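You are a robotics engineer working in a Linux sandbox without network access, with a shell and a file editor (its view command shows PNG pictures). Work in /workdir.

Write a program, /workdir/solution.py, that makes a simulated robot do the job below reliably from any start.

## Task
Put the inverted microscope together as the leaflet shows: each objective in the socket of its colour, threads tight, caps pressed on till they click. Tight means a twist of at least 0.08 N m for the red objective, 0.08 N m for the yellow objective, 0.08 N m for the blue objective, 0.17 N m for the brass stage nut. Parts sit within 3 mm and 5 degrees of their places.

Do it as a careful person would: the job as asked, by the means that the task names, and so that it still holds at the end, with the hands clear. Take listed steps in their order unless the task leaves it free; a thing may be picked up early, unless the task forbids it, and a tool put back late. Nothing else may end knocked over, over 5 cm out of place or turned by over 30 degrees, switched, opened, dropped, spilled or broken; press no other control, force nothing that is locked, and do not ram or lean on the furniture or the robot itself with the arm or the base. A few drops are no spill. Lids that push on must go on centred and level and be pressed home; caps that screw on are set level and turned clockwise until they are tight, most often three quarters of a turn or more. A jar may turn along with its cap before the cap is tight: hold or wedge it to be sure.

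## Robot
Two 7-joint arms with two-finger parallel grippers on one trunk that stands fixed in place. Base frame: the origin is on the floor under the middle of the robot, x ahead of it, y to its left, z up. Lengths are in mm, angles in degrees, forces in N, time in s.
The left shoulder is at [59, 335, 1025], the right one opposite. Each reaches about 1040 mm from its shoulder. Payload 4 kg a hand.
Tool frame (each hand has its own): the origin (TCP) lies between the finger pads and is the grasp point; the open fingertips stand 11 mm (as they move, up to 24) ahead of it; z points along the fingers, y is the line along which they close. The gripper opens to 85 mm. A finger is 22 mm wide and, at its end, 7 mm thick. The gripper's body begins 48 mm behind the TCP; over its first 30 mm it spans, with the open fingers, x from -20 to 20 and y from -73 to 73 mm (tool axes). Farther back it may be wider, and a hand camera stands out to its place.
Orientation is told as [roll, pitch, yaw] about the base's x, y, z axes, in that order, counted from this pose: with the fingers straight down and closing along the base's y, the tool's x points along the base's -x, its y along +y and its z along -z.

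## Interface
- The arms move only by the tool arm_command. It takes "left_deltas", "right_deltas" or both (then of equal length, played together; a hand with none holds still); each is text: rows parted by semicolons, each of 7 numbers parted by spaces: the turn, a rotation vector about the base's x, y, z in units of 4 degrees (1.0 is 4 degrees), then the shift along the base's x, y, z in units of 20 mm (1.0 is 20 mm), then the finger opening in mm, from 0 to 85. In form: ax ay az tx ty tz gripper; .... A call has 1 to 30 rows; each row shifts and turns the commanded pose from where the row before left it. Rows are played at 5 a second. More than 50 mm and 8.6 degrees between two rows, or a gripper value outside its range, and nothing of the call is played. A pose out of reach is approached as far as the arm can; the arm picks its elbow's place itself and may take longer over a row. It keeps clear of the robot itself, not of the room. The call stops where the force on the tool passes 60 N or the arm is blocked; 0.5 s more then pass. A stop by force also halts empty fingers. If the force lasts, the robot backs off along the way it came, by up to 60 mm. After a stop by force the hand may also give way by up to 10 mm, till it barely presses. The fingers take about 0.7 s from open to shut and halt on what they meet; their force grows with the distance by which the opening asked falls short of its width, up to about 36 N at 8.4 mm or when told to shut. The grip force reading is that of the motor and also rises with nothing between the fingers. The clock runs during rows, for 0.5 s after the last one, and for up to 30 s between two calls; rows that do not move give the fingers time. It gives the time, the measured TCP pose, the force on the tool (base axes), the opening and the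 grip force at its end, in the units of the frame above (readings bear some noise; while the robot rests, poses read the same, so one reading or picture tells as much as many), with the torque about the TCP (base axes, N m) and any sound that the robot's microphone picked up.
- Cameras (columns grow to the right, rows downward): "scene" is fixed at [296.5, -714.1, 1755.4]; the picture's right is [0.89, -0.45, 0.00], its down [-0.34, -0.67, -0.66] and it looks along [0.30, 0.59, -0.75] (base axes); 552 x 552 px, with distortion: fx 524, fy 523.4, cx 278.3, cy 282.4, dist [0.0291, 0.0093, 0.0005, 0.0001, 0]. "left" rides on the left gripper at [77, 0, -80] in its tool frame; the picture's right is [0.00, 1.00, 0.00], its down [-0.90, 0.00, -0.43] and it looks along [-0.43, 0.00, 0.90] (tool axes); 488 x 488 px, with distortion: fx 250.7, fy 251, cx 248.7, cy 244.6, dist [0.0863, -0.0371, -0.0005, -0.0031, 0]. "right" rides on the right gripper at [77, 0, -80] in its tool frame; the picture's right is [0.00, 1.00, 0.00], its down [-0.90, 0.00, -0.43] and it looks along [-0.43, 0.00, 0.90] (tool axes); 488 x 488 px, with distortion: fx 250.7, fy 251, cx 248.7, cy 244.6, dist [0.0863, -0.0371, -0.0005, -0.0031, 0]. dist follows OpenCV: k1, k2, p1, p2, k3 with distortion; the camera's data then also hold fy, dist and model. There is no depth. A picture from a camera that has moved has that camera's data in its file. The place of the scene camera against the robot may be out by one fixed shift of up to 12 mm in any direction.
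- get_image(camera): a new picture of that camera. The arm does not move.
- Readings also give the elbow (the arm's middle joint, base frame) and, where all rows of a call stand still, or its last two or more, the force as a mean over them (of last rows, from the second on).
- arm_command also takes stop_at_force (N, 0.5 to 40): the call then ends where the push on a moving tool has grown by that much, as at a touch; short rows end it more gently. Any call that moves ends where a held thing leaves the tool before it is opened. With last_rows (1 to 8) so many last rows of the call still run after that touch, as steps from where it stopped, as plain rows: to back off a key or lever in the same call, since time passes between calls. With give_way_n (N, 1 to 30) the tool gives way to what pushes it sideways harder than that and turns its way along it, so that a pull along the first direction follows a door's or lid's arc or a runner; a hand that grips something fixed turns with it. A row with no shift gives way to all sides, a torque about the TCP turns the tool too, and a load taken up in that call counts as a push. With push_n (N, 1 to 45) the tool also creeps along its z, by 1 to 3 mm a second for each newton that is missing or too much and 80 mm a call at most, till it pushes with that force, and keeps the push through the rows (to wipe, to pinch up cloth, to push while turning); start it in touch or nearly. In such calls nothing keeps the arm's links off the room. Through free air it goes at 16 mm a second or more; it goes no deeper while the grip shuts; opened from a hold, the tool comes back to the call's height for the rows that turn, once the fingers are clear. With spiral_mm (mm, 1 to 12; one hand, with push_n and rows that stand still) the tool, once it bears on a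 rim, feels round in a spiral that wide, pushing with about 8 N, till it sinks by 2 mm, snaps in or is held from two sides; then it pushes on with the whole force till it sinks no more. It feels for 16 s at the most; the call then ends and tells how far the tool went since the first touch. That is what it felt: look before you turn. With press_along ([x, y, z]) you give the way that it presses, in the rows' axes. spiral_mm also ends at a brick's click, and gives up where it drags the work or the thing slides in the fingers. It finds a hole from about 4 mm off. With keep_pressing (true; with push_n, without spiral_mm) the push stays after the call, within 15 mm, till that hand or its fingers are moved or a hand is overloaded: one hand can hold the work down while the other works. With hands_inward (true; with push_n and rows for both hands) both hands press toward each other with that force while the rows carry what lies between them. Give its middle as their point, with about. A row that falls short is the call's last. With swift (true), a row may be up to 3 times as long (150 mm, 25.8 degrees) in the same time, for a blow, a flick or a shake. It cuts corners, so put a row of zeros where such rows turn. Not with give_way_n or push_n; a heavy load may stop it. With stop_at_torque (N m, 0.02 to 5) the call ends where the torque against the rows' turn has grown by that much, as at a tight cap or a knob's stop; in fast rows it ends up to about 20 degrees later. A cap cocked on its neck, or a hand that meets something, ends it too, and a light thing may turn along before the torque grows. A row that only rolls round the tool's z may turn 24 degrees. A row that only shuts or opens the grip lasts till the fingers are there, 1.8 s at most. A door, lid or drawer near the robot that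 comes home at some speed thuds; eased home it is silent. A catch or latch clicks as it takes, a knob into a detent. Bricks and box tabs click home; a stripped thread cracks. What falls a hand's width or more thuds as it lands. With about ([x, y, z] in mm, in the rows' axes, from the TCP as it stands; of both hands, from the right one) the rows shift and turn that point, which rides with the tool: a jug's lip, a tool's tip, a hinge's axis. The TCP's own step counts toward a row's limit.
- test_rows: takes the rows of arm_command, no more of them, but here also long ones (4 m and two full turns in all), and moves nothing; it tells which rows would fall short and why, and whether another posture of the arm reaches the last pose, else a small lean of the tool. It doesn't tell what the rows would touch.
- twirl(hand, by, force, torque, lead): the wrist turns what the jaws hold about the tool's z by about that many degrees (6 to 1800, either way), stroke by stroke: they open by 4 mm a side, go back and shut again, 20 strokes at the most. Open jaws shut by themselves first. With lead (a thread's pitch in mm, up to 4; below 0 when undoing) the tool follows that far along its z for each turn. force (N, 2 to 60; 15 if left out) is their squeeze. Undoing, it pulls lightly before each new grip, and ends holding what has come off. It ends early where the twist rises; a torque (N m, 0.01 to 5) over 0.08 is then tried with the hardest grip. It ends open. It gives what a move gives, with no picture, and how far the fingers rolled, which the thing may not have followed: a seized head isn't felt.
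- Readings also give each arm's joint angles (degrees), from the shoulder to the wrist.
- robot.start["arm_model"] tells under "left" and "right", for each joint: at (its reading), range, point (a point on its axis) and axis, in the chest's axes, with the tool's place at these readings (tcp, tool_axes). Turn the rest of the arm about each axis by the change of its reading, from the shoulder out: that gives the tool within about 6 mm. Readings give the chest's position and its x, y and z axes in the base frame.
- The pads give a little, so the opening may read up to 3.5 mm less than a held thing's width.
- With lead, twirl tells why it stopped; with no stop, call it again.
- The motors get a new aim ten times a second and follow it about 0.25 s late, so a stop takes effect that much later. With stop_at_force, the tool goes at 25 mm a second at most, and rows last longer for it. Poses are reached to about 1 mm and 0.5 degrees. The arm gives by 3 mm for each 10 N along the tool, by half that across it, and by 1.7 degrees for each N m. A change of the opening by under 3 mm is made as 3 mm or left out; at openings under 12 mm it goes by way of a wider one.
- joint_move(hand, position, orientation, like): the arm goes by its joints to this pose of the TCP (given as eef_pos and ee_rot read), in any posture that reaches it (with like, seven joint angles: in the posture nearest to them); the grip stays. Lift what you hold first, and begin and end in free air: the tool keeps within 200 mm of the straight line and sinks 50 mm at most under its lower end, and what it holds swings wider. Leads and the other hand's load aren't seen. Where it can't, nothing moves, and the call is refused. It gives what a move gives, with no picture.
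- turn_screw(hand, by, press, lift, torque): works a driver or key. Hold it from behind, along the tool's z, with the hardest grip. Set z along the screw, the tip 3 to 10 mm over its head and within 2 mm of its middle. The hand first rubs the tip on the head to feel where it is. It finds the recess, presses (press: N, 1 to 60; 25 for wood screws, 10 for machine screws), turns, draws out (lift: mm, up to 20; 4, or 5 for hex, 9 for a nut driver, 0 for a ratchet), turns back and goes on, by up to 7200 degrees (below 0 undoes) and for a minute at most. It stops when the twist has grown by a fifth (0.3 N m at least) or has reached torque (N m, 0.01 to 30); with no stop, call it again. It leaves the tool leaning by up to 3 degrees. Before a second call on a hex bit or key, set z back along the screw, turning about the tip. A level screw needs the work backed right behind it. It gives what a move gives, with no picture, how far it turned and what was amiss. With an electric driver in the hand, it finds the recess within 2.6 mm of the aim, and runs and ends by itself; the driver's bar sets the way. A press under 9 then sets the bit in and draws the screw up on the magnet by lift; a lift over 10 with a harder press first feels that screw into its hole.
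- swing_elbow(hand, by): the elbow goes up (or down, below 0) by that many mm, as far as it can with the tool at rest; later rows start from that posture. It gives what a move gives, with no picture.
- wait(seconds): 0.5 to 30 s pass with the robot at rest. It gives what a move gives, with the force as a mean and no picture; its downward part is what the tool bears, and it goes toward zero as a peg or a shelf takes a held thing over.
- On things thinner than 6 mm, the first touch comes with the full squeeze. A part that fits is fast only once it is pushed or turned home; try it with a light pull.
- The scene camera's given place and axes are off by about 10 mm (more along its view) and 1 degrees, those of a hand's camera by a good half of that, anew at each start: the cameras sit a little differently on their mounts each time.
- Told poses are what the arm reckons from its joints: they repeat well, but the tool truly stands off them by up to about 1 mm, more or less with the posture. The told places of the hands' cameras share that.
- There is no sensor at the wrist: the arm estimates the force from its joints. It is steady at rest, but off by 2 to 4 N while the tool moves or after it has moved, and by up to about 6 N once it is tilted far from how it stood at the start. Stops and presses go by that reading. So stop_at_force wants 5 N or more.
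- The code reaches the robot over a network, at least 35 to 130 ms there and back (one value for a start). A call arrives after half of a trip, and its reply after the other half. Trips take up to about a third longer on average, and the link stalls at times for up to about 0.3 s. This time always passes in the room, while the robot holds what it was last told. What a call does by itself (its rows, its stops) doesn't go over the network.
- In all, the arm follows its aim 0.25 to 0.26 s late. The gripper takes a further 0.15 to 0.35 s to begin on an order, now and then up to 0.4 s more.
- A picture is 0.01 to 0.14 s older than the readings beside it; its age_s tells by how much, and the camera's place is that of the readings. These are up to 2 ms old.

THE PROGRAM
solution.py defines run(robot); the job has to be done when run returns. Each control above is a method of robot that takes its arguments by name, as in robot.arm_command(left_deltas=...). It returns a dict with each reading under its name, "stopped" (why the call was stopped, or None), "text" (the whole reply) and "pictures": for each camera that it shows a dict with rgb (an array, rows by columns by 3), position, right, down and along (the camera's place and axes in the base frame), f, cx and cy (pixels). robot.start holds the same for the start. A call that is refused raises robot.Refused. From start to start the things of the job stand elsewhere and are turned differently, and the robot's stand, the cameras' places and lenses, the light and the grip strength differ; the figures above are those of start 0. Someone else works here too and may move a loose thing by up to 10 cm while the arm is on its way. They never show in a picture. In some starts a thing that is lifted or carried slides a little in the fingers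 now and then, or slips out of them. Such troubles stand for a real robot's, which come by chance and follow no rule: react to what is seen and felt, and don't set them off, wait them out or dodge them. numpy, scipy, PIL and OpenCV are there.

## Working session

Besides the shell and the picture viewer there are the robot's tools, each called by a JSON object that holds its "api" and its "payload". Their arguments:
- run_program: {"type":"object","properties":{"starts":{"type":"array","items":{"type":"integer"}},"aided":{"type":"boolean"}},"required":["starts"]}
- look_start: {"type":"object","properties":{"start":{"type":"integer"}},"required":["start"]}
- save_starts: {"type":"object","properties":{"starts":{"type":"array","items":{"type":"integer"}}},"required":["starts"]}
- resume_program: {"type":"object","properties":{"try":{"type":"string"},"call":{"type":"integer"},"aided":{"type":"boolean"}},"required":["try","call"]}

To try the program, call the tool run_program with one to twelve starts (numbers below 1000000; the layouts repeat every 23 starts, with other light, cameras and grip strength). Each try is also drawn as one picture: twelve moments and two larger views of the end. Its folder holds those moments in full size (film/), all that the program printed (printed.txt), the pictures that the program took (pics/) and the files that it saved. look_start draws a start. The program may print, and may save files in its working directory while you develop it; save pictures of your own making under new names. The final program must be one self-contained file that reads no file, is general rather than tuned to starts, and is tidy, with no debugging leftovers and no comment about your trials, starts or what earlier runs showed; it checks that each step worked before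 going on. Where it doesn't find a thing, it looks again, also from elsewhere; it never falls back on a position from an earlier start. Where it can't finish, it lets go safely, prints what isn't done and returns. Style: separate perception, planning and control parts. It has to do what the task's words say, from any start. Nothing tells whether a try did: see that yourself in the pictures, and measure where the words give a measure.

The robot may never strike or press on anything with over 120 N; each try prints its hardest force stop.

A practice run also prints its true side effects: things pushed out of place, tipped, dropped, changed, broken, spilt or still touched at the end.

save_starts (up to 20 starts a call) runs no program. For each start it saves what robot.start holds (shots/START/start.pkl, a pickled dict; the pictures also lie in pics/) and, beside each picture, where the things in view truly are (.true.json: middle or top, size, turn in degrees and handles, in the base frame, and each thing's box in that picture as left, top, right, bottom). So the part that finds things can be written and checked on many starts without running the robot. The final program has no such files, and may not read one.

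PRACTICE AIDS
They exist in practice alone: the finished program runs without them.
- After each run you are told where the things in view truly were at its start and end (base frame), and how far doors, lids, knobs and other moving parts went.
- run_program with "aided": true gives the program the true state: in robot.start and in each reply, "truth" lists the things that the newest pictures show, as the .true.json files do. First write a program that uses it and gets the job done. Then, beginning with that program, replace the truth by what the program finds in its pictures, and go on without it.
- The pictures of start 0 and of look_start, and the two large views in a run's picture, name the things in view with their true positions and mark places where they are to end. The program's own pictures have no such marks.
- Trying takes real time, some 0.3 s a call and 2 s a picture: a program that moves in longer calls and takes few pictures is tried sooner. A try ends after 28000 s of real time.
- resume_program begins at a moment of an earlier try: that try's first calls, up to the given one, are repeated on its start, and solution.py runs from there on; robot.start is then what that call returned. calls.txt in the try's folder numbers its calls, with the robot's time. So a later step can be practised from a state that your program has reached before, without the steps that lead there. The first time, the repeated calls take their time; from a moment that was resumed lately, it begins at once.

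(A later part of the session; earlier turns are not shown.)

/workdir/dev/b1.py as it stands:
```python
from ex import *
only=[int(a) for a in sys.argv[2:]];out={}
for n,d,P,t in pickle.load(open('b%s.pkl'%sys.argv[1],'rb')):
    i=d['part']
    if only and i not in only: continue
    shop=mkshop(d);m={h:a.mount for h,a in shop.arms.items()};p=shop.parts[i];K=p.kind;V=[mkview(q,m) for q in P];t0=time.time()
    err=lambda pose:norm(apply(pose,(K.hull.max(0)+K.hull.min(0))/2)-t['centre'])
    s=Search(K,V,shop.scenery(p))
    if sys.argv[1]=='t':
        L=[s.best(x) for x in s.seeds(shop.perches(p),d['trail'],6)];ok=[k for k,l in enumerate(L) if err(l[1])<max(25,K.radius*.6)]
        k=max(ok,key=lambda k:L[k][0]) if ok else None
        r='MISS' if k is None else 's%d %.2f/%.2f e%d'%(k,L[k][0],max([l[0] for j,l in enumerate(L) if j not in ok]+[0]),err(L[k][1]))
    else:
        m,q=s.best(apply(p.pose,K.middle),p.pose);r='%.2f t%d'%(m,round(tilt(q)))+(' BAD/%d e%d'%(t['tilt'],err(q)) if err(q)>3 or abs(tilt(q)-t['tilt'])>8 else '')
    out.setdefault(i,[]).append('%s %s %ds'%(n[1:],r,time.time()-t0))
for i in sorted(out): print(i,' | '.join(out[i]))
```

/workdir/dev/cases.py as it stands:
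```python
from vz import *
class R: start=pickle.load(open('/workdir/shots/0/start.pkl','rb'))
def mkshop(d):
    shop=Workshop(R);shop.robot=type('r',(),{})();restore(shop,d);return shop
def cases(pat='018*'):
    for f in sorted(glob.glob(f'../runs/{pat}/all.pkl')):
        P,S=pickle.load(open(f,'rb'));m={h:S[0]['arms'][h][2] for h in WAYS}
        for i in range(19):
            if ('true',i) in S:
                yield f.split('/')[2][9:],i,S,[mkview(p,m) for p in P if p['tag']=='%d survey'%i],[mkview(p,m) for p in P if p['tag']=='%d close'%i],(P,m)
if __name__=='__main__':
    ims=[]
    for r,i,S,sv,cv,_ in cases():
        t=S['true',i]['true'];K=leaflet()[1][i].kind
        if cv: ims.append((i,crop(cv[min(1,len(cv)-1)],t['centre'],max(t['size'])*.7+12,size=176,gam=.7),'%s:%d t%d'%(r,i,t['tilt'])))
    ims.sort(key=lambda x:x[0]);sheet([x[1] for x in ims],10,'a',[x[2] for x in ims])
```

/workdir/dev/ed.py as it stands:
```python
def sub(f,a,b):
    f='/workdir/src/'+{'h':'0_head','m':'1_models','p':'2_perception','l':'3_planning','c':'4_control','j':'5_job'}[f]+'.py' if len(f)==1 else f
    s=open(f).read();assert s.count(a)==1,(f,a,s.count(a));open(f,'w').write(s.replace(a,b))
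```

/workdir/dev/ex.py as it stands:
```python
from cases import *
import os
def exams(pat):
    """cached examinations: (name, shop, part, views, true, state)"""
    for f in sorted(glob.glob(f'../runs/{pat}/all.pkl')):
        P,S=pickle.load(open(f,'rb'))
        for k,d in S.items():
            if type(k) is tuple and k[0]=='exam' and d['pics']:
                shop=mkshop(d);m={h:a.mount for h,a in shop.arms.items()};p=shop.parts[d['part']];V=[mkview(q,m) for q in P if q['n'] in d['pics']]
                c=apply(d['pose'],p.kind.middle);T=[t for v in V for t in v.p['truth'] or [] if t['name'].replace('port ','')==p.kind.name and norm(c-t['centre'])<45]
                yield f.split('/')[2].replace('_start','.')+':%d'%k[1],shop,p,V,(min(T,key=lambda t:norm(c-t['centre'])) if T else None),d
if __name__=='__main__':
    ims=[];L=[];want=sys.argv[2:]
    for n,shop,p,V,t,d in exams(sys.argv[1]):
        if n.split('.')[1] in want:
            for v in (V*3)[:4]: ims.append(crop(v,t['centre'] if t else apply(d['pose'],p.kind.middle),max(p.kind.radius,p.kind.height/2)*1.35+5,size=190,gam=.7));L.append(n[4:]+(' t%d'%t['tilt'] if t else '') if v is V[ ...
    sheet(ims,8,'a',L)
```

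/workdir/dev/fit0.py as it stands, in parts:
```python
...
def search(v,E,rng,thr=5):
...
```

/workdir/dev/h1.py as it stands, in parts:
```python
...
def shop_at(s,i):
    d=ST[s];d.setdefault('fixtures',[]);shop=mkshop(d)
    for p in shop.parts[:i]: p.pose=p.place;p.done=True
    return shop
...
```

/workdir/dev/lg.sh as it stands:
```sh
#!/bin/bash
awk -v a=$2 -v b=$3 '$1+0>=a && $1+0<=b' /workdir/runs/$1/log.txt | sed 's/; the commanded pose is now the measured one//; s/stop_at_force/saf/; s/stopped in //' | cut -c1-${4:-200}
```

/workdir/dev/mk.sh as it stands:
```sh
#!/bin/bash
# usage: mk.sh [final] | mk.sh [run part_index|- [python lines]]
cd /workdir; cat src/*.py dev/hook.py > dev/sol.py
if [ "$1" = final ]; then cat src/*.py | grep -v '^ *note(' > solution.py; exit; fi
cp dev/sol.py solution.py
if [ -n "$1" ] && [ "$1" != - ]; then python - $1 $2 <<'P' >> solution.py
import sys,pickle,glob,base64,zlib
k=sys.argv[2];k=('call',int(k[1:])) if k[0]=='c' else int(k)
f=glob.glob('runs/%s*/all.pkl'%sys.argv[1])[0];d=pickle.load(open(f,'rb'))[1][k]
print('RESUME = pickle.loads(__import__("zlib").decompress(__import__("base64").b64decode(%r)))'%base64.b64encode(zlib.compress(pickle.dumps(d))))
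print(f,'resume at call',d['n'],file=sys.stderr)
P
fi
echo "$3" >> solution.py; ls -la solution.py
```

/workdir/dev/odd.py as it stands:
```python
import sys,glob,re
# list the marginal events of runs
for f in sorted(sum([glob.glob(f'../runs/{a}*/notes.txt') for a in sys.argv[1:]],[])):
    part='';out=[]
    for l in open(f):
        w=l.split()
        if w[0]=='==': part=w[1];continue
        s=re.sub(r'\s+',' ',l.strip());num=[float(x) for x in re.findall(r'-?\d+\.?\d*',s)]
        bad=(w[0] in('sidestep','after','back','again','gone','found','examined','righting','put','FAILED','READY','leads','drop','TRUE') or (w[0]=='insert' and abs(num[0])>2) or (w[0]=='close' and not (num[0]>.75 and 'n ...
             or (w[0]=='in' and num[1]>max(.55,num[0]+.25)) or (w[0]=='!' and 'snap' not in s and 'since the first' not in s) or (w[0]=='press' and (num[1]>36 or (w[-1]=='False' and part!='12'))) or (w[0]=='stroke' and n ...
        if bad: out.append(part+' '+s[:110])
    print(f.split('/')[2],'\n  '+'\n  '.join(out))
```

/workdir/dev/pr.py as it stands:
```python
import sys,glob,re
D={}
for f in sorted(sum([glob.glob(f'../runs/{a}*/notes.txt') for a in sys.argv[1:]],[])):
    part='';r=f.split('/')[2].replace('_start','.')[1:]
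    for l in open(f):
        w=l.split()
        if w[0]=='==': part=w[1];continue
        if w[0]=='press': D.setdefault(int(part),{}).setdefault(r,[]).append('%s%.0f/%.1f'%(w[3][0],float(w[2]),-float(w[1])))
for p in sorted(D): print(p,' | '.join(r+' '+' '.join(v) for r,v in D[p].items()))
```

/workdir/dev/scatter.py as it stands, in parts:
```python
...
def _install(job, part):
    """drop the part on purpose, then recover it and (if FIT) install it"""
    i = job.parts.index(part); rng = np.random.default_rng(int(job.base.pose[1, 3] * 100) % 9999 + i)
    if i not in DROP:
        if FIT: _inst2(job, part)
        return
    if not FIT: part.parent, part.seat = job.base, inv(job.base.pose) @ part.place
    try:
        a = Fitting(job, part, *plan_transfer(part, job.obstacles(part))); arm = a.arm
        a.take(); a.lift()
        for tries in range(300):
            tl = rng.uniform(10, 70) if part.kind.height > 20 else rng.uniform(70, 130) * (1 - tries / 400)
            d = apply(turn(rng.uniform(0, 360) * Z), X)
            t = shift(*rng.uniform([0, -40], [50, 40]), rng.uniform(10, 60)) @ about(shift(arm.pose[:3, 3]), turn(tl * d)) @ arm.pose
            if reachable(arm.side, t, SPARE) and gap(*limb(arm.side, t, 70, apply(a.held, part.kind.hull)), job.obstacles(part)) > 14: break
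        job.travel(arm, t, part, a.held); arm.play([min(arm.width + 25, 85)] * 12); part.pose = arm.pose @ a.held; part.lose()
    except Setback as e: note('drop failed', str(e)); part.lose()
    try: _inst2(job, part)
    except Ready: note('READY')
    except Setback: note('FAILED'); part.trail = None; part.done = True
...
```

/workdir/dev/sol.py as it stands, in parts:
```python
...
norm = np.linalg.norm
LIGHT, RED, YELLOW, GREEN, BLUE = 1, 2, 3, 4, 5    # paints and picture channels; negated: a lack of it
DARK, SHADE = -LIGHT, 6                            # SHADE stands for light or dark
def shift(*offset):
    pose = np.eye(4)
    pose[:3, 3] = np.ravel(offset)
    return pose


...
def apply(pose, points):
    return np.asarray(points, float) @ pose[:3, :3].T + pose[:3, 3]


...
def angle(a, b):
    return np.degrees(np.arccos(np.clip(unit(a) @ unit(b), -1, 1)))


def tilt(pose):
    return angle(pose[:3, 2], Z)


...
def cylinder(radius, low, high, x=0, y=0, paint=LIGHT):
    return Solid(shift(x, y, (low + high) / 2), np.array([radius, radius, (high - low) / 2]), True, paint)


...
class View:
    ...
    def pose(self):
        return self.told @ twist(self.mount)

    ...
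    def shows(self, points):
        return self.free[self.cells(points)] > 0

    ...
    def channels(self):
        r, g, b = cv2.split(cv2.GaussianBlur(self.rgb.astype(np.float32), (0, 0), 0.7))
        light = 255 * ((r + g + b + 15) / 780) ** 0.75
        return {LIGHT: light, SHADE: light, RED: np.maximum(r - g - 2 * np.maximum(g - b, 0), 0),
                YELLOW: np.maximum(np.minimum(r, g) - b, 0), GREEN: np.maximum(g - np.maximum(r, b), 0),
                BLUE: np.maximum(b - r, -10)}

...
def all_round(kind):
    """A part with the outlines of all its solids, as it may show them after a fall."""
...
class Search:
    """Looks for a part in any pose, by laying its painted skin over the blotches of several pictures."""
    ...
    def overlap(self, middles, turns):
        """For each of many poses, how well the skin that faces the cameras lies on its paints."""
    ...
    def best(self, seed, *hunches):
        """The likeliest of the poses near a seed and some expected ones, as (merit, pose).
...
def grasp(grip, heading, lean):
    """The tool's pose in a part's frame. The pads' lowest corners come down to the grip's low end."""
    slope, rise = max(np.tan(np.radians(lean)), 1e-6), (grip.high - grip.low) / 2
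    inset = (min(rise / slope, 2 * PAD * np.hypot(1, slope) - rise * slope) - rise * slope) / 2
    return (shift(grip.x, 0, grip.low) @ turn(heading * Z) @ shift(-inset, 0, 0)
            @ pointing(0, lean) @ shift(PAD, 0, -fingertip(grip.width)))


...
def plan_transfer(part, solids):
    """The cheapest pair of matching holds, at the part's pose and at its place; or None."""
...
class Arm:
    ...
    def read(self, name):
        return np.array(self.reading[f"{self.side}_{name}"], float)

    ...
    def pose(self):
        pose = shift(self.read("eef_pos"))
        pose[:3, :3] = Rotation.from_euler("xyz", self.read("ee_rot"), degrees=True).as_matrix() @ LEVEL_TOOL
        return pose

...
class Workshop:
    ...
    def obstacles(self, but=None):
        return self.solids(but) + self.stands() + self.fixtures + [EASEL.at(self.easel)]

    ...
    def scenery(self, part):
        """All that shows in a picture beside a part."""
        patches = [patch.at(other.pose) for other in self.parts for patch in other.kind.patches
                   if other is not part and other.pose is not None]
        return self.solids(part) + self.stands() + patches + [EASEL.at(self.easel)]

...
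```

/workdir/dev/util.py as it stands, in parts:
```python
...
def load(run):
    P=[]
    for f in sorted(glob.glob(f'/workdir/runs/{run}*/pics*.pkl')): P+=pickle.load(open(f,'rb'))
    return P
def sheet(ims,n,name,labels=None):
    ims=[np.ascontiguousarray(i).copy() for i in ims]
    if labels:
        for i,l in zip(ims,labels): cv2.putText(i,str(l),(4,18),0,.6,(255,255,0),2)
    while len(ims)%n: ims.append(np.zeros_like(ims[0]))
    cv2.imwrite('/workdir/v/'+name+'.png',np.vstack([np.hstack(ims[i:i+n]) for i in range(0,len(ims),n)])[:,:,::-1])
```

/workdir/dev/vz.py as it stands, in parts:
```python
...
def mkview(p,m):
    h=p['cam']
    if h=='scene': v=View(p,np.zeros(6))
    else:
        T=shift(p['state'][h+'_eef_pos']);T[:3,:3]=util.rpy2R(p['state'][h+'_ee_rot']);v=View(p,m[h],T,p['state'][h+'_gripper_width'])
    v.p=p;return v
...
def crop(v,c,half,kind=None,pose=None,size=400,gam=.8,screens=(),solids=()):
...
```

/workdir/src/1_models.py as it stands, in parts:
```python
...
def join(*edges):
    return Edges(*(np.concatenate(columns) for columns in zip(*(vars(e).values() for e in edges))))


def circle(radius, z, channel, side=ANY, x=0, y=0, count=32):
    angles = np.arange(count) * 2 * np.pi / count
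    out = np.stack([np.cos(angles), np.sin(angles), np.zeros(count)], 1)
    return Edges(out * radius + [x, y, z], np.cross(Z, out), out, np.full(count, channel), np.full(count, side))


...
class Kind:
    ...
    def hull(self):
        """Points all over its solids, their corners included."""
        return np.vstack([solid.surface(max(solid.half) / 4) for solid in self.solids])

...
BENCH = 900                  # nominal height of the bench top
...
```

```bash
cd /workdir/dev; python pr.py 023; ./lg.sh 023_start39 511 560 112 | cut -d' ' -f1,4- | grep -v picture | sed -n '1,18p;32,48p'
```

```text
13 23.39 F9/0.1 T30/3.0
14 23.39 F10/0.2 T19/2.0
511 9 {'saf': 6} [458.4,171.7,1106.5] [26.2,43.0,-133.6] F [-1.3,-1.1,2.5] T [-0.02,0.09,0.39] w 34.6 3
512 2  [458.6,171.9,1106.6] [26.0,43.2,-133.7] F [-5.6,-3.1,7.5] T [-0.1,0.12,0.26] w 34.6 34.0 q [74,2
513 1  [458.4,171.8,1106.5] [26.2,43.0,-133.6] F [-0.8,-0.7,2.3] T [-0.05,0.04,0.32] w 34.6 33.8 q [74,
514 1  [458.4,171.8,1106.4] [26.2,43.0,-133.6] F [-0.6,-0.5,1.7] T [-0.05,0.04,0.31] w 44.4 0.1 q [74,2
515 4  [444.8,171.3,1122.1] [26.1,43.0,-133.7] F [-0.9,0.2,1.0] T [0.16,0.18,-0.21] w 44.4 0.1 q [75,25
516 1  [444.9,171.2,1122.0] [26.1,43.0,-133.7] F [-0.9,0.2,1.0] T [0.17,0.2,-0.21] w 21.7 0.0 q [75,25,
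517 3  [453.0,175.0,1125.3] [18.9,46.8,-146.4] F [1.2,-2.0,1.3] T [0.17,0.21,0.28] w 21.7 0.1 q [76,26,
518 7 {'saf': 6} [455.8,175.6,1123.1] [18.8,46.8,-146.4] F [0.3,-2.0,2.6] T [0.01,0.32,0.26] w 21.7 0.0
519 2  [455.9,175.9,1122.5] [18.6,47.0,-146.4] F [-3.2,-2.0,6.9] T [0.01,0.35,0.27] w 21.7 0.1 q [76,27
520 2  [456.2,177.4,1121.7] [18.3,47.0,-146.4] F [-7.6,-3.0,10.5] T [0.16,0.46,0.29] w 22.0 0.5 q [76,2
521 3  [456.7,177.6,1121.3] [18.1,47.2,-146.4] F [-11.8,-3.1,14.6] T [0.27,0.54,0.37] w 22.4 1.4 q [75,
522 3  [457.1,177.6,1120.9] [17.9,47.5,-146.3] F [-15.2,-3.3,19.5] T [0.21,0.53,0.32] w 22.4 1.9 q [75,
523 3  [456.7,177.6,1120.1] [17.6,47.7,-146.2] F [-18.3,-2.5,23.8] T [0.37,0.52,0.35] w 22.8 2.3 q [75,
524 3  [456.2,177.3,1120.8] [17.4,47.6,-146.4] F [-0.5,-2.9,4.5] T [0.16,0.29,0.2] w 21.7 0.1 q [75,26,
525 2  [452.5,174.4,1126.7] [18.4,46.8,-146.6] F [0.8,-1.8,1.8] T [0.26,0.38,0.12] w 21.7 0.0 q [76,26,
526 1  [452.5,174.4,1126.7] [18.4,46.8,-146.6] F [0.8,-1.7,1.8] T [0.26,0.38,0.12] w 44.4 0.0 q [76,26,
527 5  [411.6,168.8,1167.7] [18.4,46.8,-146.6] F [0.8,0.5,1.4] T [0.06,0.11,0.11] w 44.4 0.0 q [80,23,7
528 10  [450.7,61.9,1157.2] [13.3,21.5,-100.6] F [0.3,-1.5,1.6] T [0.3,0.18,0.07] w 85.0 0.0 q [38,15,-
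542 3  [452.9,107.7,1115.2] [25.9,42.9,-133.5] F [-2.0,-1.7,1.9] T [0.11,0.17,0.12] w 32.9 30.0 q [66,1
543 2  [456.2,108.2,1111.8] [25.9,42.9,-133.5] F [-1.0,-0.6,1.8] T [0.05,0.24,0.19] w 33.9 33.9 q [65,1
544 9 {'saf': 6} [462.1,108.9,1106.6] [25.9,43.0,-133.5] F [-0.8,-1.3,4.2] T [0.09,0.2,0.32] w 33.9 33.
545 2  [462.0,108.9,1106.3] [26.5,43.5,-133.1] F [-4.8,-1.9,8.5] T [0.05,0.32,0.33] w 33.9 33.9 q [65,1
546 1  [461.4,108.9,1106.4] [26.5,43.7,-133.0] F [-1.6,-1.2,3.0] T [0.27,0.24,0.29] w 33.9 34.0 q [66,1
547 1  [461.8,109.4,1106.5] [26.6,43.7,-133.0] F [-0.5,-0.9,2.6] T [0.14,0.19,0.27] w 44.1 0.0 q [66,19
548 4  [448.4,108.7,1122.9] [26.5,43.7,-133.0] F [0.3,0.1,1.3] T [0.23,0.19,-0.11] w 44.1 0.0 q [67,17,
549 1  [448.8,108.5,1121.9] [26.5,43.7,-133.0] F [-0.5,0.0,1.9] T [0.12,0.13,0.0] w 22.0 0.2 q [67,17,-
550 3  [455.7,115.6,1124.7] [32.0,38.4,-121.9] F [0.4,-1.3,0.7] T [0.11,0.18,0.25] w 22.0 0.1 q [64,18,
551 3  [455.8,113.9,1125.0] [32.0,38.5,-122.0] F [-0.3,-0.9,0.7] T [0.31,0.12,0.1] w 22.0 0.0 q [64,17,
552 3  [456.2,115.0,1125.1] [31.9,37.9,-122.0] F [-0.6,-0.6,1.3] T [0.11,0.1,-0.05] w 22.0 0.0 q [63,18
553 7 {'saf': 6} [458.4,115.2,1121.9] [31.9,37.9,-122.0] F [-0.7,-1.0,2.6] T [0.0,0.34,0.18] w 22.0 0.1
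554 2  [459.0,115.3,1121.6] [31.9,38.1,-122.0] F [-4.7,-3.1,6.9] T [-0.05,0.42,0.05] w 22.0 0.1 q [63,1
555 2  [459.2,115.2,1121.4] [31.8,38.3,-121.9] F [-8.0,-2.5,11.0] T [-0.05,0.44,0.04] w 22.4 0.2 q [63,
556 2  [459.8,114.8,1120.4] [31.8,38.4,-121.8] F [-11.5,-3.8,14.8] T [-0.18,0.26,0.02] w 22.4 0.8 q [63
557 2  [459.3,115.0,1121.0] [31.9,38.4,-121.9] F [-0.6,-1.2,4.7] T [0.09,0.42,0.29] w 22.0 0.1 q [63,18
558 1  [454.9,114.7,1124.6] [31.9,38.3,-121.9] F [1.8,-0.9,0.8] T [0.25,0.25,-0.07] w 22.0 0.1 q [63,17
```

```bash
cd /workdir/dev; cat > s1.py <<'E'
from ex import *
ims=[];L=[]
for w in 'te':
  for n,d,P,t in pickle.load(open('b%s.pkl'%w,'rb')):
    if d['part']!=0: continue
    shop=mkshop(d);m={h:a.mount for h,a in shop.arms.items()};V=[mkview(q,m) for q in P];V=[v for v in V if v.shows(np.array([t['centre']],float))[0]]
    print(w,n,t['centre'],t['tilt'],len(V))
    for k,v in enumerate((V*6)[:6]): ims.append(crop(v,t['centre'],45,size=200,gam=.55));L.append(w+n if k==0 else '')
sheet(ims,6,'a',L)
E
python s1.py
```

```text
t 021.12:107 [491.0, 309.0, 916.0] 0 3
t 018.1 [640.0, 192.0, 910.0] 180 3
t 018.15 [595.0, 196.0, 921.0] 180 3
t 018.16 [491.0, 245.0, 910.0] 180 3
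t 018.8 [546.0, 248.0, 921.0] 180 3
e 021.12:119 [491.0, 309.0, 916.0] 0 5
e 018.1 [640.0, 192.0, 910.0] 180 5
e 018.16 [491.0, 245.0, 910.0] 180 3
e 018.8 [546.0, 248.0, 921.0] 180 4
```

View /workdir/v/a.png

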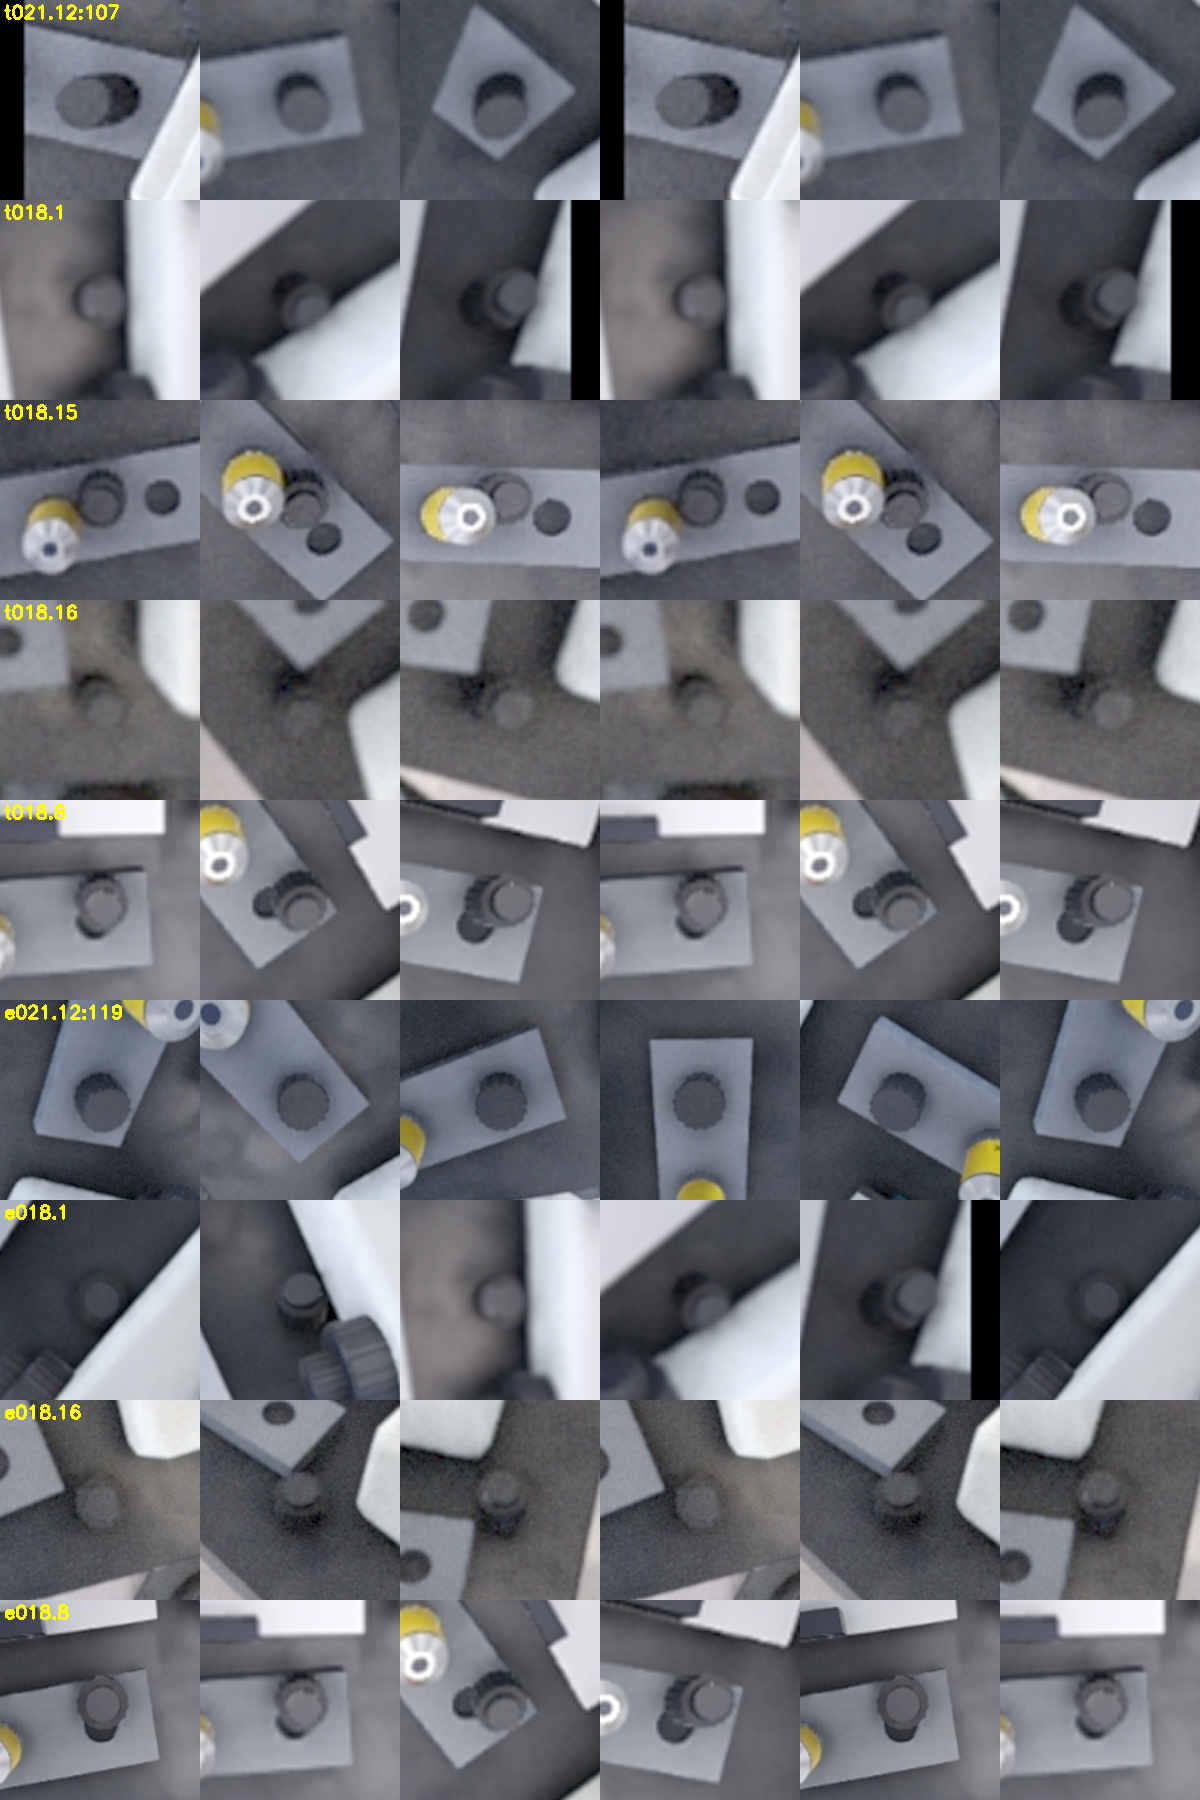

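```bash
cd /workdir/dev; cat > s2.py <<'E'
import glob,re,pickle,numpy as np
for f in sorted(glob.glob('../runs/01[67]*/notes.txt')+glob.glob('../runs/02[12]*/notes.txt')):
    L=open(f).read().split('\n');part=None;ev=[];r=f.split('/')[2]
    for l in L:
        if l.startswith('=='): part=l.split(' call')[0][3:];n0=int(l.split('call ')[1].split()[0]);first=True;wd=False;ins=False
        if 'width' in l: wd=True
        if 'insert' in l: ins=True
        m=re.search(r'! (\d+) .*row (\d+).*left the tool',l)
        if m and first and not ins: ev.append((part,n0,int(m[1]),'slip'));first=False
        elif first if part else 0:
            if 'did not close' in l or 'no longer' in l: ev.append((part,n0,n0+2,'moved'));first=False
    if not ev: continue
    P,S=pickle.load(open(f.replace('notes.txt','all.pkl'),'rb'))
    for part,n0,n,what in ev:
        i,name=part.split(' ',1);home=S[int(i)]['things'][int(i)+1][0]
        if home is None: continue
        def near(ps):
            for p in ps:
                T=[t for t in p['truth'] or [] if t['name'].replace('port ','')==name and np.hypot(*(np.array(t['centre'])-home[:3,3])[:2])<140]
                if T: return min(T,key=lambda t:np.hypot(*(np.array(t['centre'])-home[:3,3])[:2]))
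        a=near([p for p in P if p['n']<=n0][::-1]);b=near([p for p in P if p['n']>n+6])
        print(r,part,what,(np.array(b['centre'])-a['centre'],b['tilt']) if a and b else ('?',home[:3,3].round()))
E
python s2.py
```

```text
016_start13 6 brass stage nut moved (array([53., 66.,  0.]), 0)
016_start13 14 grey eyecup moved (array([0., 0., 0.]), 0)
016_start4 2 yellow objective slip (array([-16.,   7.,  -4.]), 91)
017_start10 13 grey eyecup moved (array([0., 0., 0.]), 0)
017_start12 9 binocular head slip ('?', array([603.,  19., 900.]))
017_start12 16 condenser slip ('?', array([ 771., -142.,  900.]))
017_start14 6 brass stage nut moved (array([ 79., -51.,   0.]), 0)
017_start14 11 eyepiece moved ('?', array([ 357., -506.,  900.]))
017_start18 9 binocular head slip (array([  1., -15.,   0.]), 0)
017_start5 4 stage plate slip (array([ 57., -88.,  67.]), 90)
017_start5 6 brass stage nut moved (array([-124.,    3.,    0.]), 0)
021_start12 0 black socket stopper moved ('?', array([ 543., -255.,  906.]))
021_start12 9 binocular head slip (array([ -43., -119.,    7.]), 90)
021_start18 4 stage plate slip (array([40., 84., -3.]), 7)
021_start18 18 lamp house slip (array([4., 3., 0.]), 0)
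021_start19 2 yellow objective slip (array([-1.,  0.,  0.]), 0)
021_start5 4 stage plate slip (array([ 37., -10.,   2.]), 162)
021_start9 2 yellow objective slip (array([0., 0., 0.]), 0)
021_start9 4 stage plate slip (array([-35.,  45., -12.]), 2)
022_start28 8 pink culture dish moved (array([ 65., -31.,   0.]), 0)
022_start30 5 brass stage nut moved (array([-25., -50.,   0.]), 0)
022_start32 11 eyepiece moved (array([0., 0., 0.]), 0)
022_start32 18 lamp house slip ('?', array([ 727., -277.,  900.]))
```

```bash
cd /workdir/dev; cat h1.py | head -30; PYTHONPATH=. python -c "
from ed import sub
sub('m','(90, -90), 15, through=True','(90, -90), 30, through=True')"; ./mk.sh >/dev/null; cat > h3.py <<'E'
from h1 import *
for i in map(int,sys.argv[1:]):
    out=[]
    for s in sorted(pickle.load(open('stock.pkl','rb'))):
        shop=shop_at(s,i);p=shop.parts[i];t=plan_transfer(p,shop.obstacles(p))
        out.append('%s:%s'%(s,'none' if not t else '%s%d w%d c%d'%(t[0].side[0],angle(t[0].grasp[:3,2],-Z)+.1,t[0].grip.width,t[0].cost+t[1].cost)))
    print(i,' | '.join(out))
E
python h3.py 4 9
```

```text
from cases import *
ST=pickle.load(open('stock.pkl','rb'))
def shop_at(s,i):
    d=ST[s];d.setdefault('fixtures',[]);shop=mkshop(d)
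    for p in shop.parts[:i]: p.pose=p.place;p.done=True
    return shop
if __name__=='__main__':
  for s in sorted(ST):
    shop=shop_at(s,9);p=shop.parts[9];so=shop.obstacles(p);g=HEAD.grips[0];o=[]
    for side in SHOULDERS:
        for h in (90,-90):
            G=grasp(g,h,5);a,b=p.pose@G,p.place@G
            o.append('%s%3d r%d%d c%3d%3d /r%d c%3d'%(side[0],h,reachable(side,a),reachable(side,shift(0,0,50)@a),clearance(side,a,g.wide,so),clearance(side,shift(0,0,25)@a,g.wide,so),reachable(side,shift(0,0,16)@b),clearance(side,b,g.loose,so)))
    t=plan_transfer(p,so);print('%2d'%s,t[0].grip.width,' | '.join(o))
4 0:r30 w35 c19 | 1:l10 w35 c21 | 2:l10 w35 c21 | 3:l25 w35 c22 | 4:l10 w35 c22 | 5:l10 w35 c21 | 6:l10 w35 c21 | 7:l10 w35 c21 | 8:l10 w35 c21 | 9:l20 w35 c21 | 10:l10 w35 c21 | 12:l10 w35 c21 | 13:l10 w35 c21 | 14:r10 w35 c19 | 15:r30 w35 c20 | 16:l10 w35 c22 | 18:l10 w35 c21 | 19:l10 w35 c21
9 0:r5 w56 c12 | 1:l5 w56 c11 | 2:l5 w56 c12 | 3:r5 w56 c11 | 4:l15 w28 c13 | 5:l20 w28 c13 | 6:l5 w56 c13 | 7:l5 w56 c20 | 8:l5 w56 c12 | 9:r15 w28 c10 | 10:l20 w28 c16 | 12:l15 w28 c37 | 13:l5 w56 c13 | 14:r5 w56 c12 | 15:r5 w56 c12 | 16:l5 w56 c19 | 18:l5 w56 c12 | 19:r15 w28 c8
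```

```bash
cd /workdir/dev; cat > s3.py <<'E'
from ex import *
ims=[];L=[]
def dark(v,girth=22.8):
    light=v.channels()[LIGHT];sc=v.focal[0]/(v.pose[2,3]-BENCH)
    patch=np.ones((int(1.6*girth*sc),)*2,np.uint8)
    ground=cv2.morphologyEx(cv2.GaussianBlur(light,(0,0),3),cv2.MORPH_OPEN,patch)
    dim=(light<1.6*np.quantile(light[v.free>0],.35))*v.free.astype(np.float32)+1e-3
    g=cv2.GaussianBlur(light*dim,(0,0),girth*sc*.6)/cv2.GaussianBlur(dim,(0,0),girth*sc*.6)
    return np.clip(5*np.log(g/cv2.GaussianBlur(light,(0,0),.8)),-1,1)
for w in 'te':
  for n,d,P,t in pickle.load(open('b%s.pkl'%w,'rb')):
    if d['part']!=0 or n[:3]!='018' or n=='018.15': continue
    shop=mkshop(d);m={h:a.mount for h,a in shop.arms.items()};V=[mkview(q,m) for q in P];V=[v for v in V if v.shows(np.array([t['centre']],float))[0]]
    for k,v in enumerate((V*6)[:3]):
        v.p=dict(v.p,rgb=np.repeat((127+127*dark(v)).astype('uint8')[...,None],3,2));ims.append(crop(v,t['centre'],90,size=200,gam=1));L.append(w+n if k==0 else '')
sheet(ims,6,'a',L)
E
python s3.py
```

```text
(no output)
```

View /workdir/v/a.png

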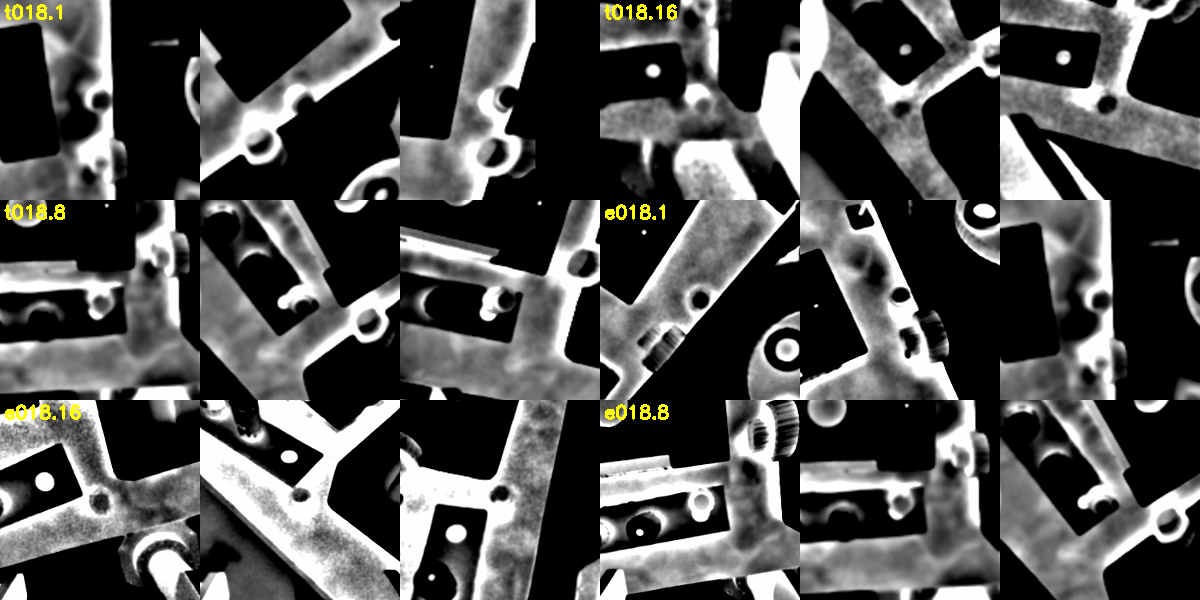

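```bash
cd /workdir/dev; cat > b2.py <<'E'
from ex import *
# b2.py name... : overlay best fit on cached exam cases
ims=[];L=[]
for n,d,P,t in pickle.load(open('be.pkl','rb')):
    i=d['part']
    if '%s/%d'%(n[1:],i) not in sys.argv[1:]: continue
    shop=mkshop(d);m={h:a.mount for h,a in shop.arms.items()};p=shop.parts[i];K=p.kind;V=[mkview(q,m) for q in P]
    s=Search(K,V,shop.scenery(p));mm,q=s.best(apply(p.pose,K.middle),p.pose)
    print(n,i,round(mm,2),'tilt',round(tilt(q)),t['tilt'],apply(q,(K.hull.max(0)+K.hull.min(0))/2)-t['centre'],'overlap',s.overlap(apply(q,[K.middle]),Rotation.from_matrix([q[:3,:3]])))
    for k,v in enumerate((V*4)[:4]): ims.append(crop(v,t['centre'],norm(np.ptp(K.hull,axis=0))*.5,all_round(K),q,size=330,gam=.75,screens=s.known));L.append(n if k==0 else '')
sheet(ims,4,'a',L)
E
python b2.py 19.8:779/16 19.6:517/16 18.16/15 21.18:741/18
```

```text
019.6:517 16 0.68 tilt 0 0 [ 0.64  0.1  -0.  ] overlap [0.46]
019.8:779 16 0.44 tilt 78 77 [0.97 0.84 0.57] overlap [0.32]
021.18:741 18 0.62 tilt 0 0 [-0.8  -1.07 -0.35] overlap [0.59]
018.16 15 0.35 tilt 55 58 [ 0.85 -6.39 -0.63] overlap [0.23]
```

View /workdir/v/a.png

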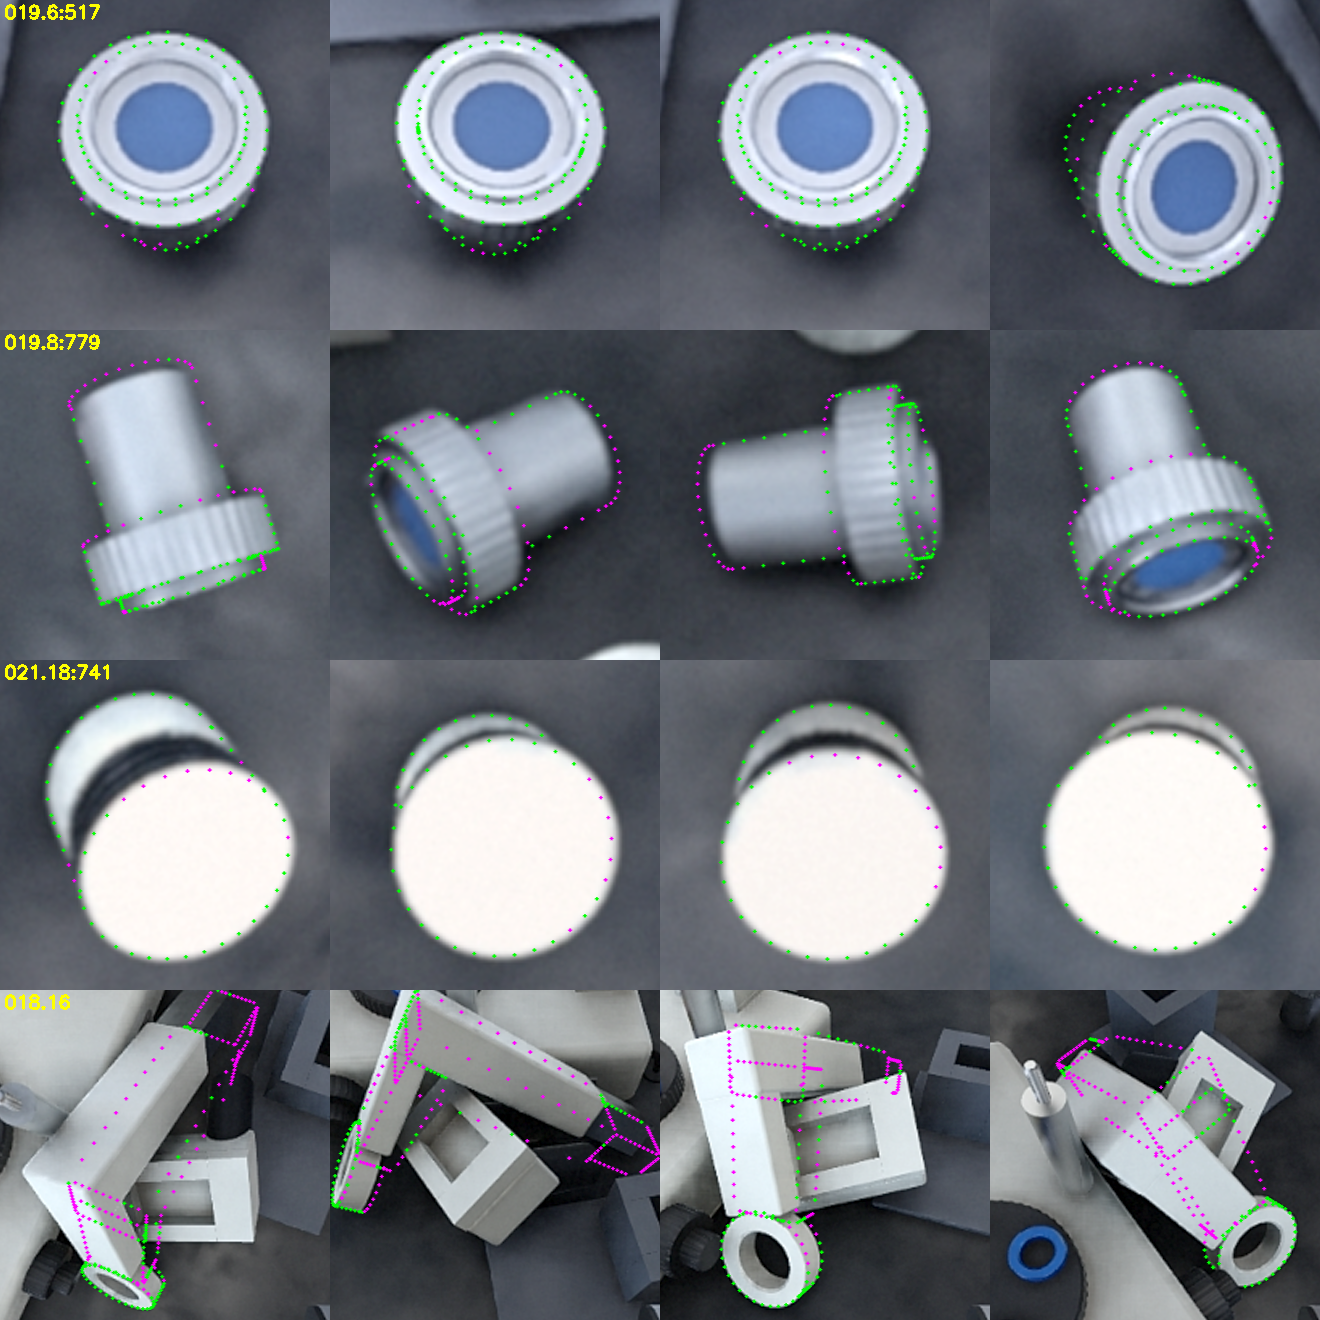

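```bash
cd /workdir/dev; cat > /tmp/e.py <<'E'
from ed import sub
sub('m','[cylinder(17, 0, 36), cylinder(25, 36, 52), cylinder(20, 52, 56)]','[cylinder(16.7, 0, 37.5), cylinder(24.8, 37.5, 52), cylinder(20, 52, 56)]')
sub('m','patches=(cylinder(11.6, 52, 57, paint=BLUE),), entry=36)','marks=(circle(11.6, 54, BLUE),), patches=(cylinder(11.6, 52, 57, paint=BLUE),), entry=37)')
sub('m','shift(-101, 0, 143)','shift(-101, 0, 142)')
sub('m','marks=(circle(20.3, 0, DARK),), entry=13,','marks=(circle(20.3, 0, DARK),), patches=(cylinder(26, 26, 41, paint=DARK),),\n            entry=13,')
E
PYTHONPATH=. python /tmp/e.py; sed -e 's/tl = rng.uniform(10, 70).*/tl = rng.uniform(0, 22)/' -e 's/rng.uniform(\[0, -40\], \[50, 40\]), rng.uniform(10, 60)/rng.uniform(-9, 9, 2), rng.uniform(0, 15) + tries \/ 10/' -e 's/> 14: break/> 5: break/' scatter.py > mild.py; ./mk.sh - - "$(cat mild.py)
FIT=True;GO_ON=True;DROP=range(19);ATTEMPTS=3"; python b1.py e 16 18 0
```

```text
-rw-r--r-- 1 agent agent 107106 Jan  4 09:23 solution.py
0 21.12:119 0.69 t0 5s | 18.1 0.60 t180 4s | 18.16 0.52 t180 2s | 18.8 0.74 t180 4s
16 19.6:517 0.79 t0 4s | 19.6:551 0.84 t0 4s | 19.6:585 0.81 t0 4s | 19.8:779 0.50 t78 4s | 19.8:833 0.47 t171 BAD/78 e11 4s | 19.8:897 0.49 t78 4s
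18 21.18:741 0.63 t0 4s
```

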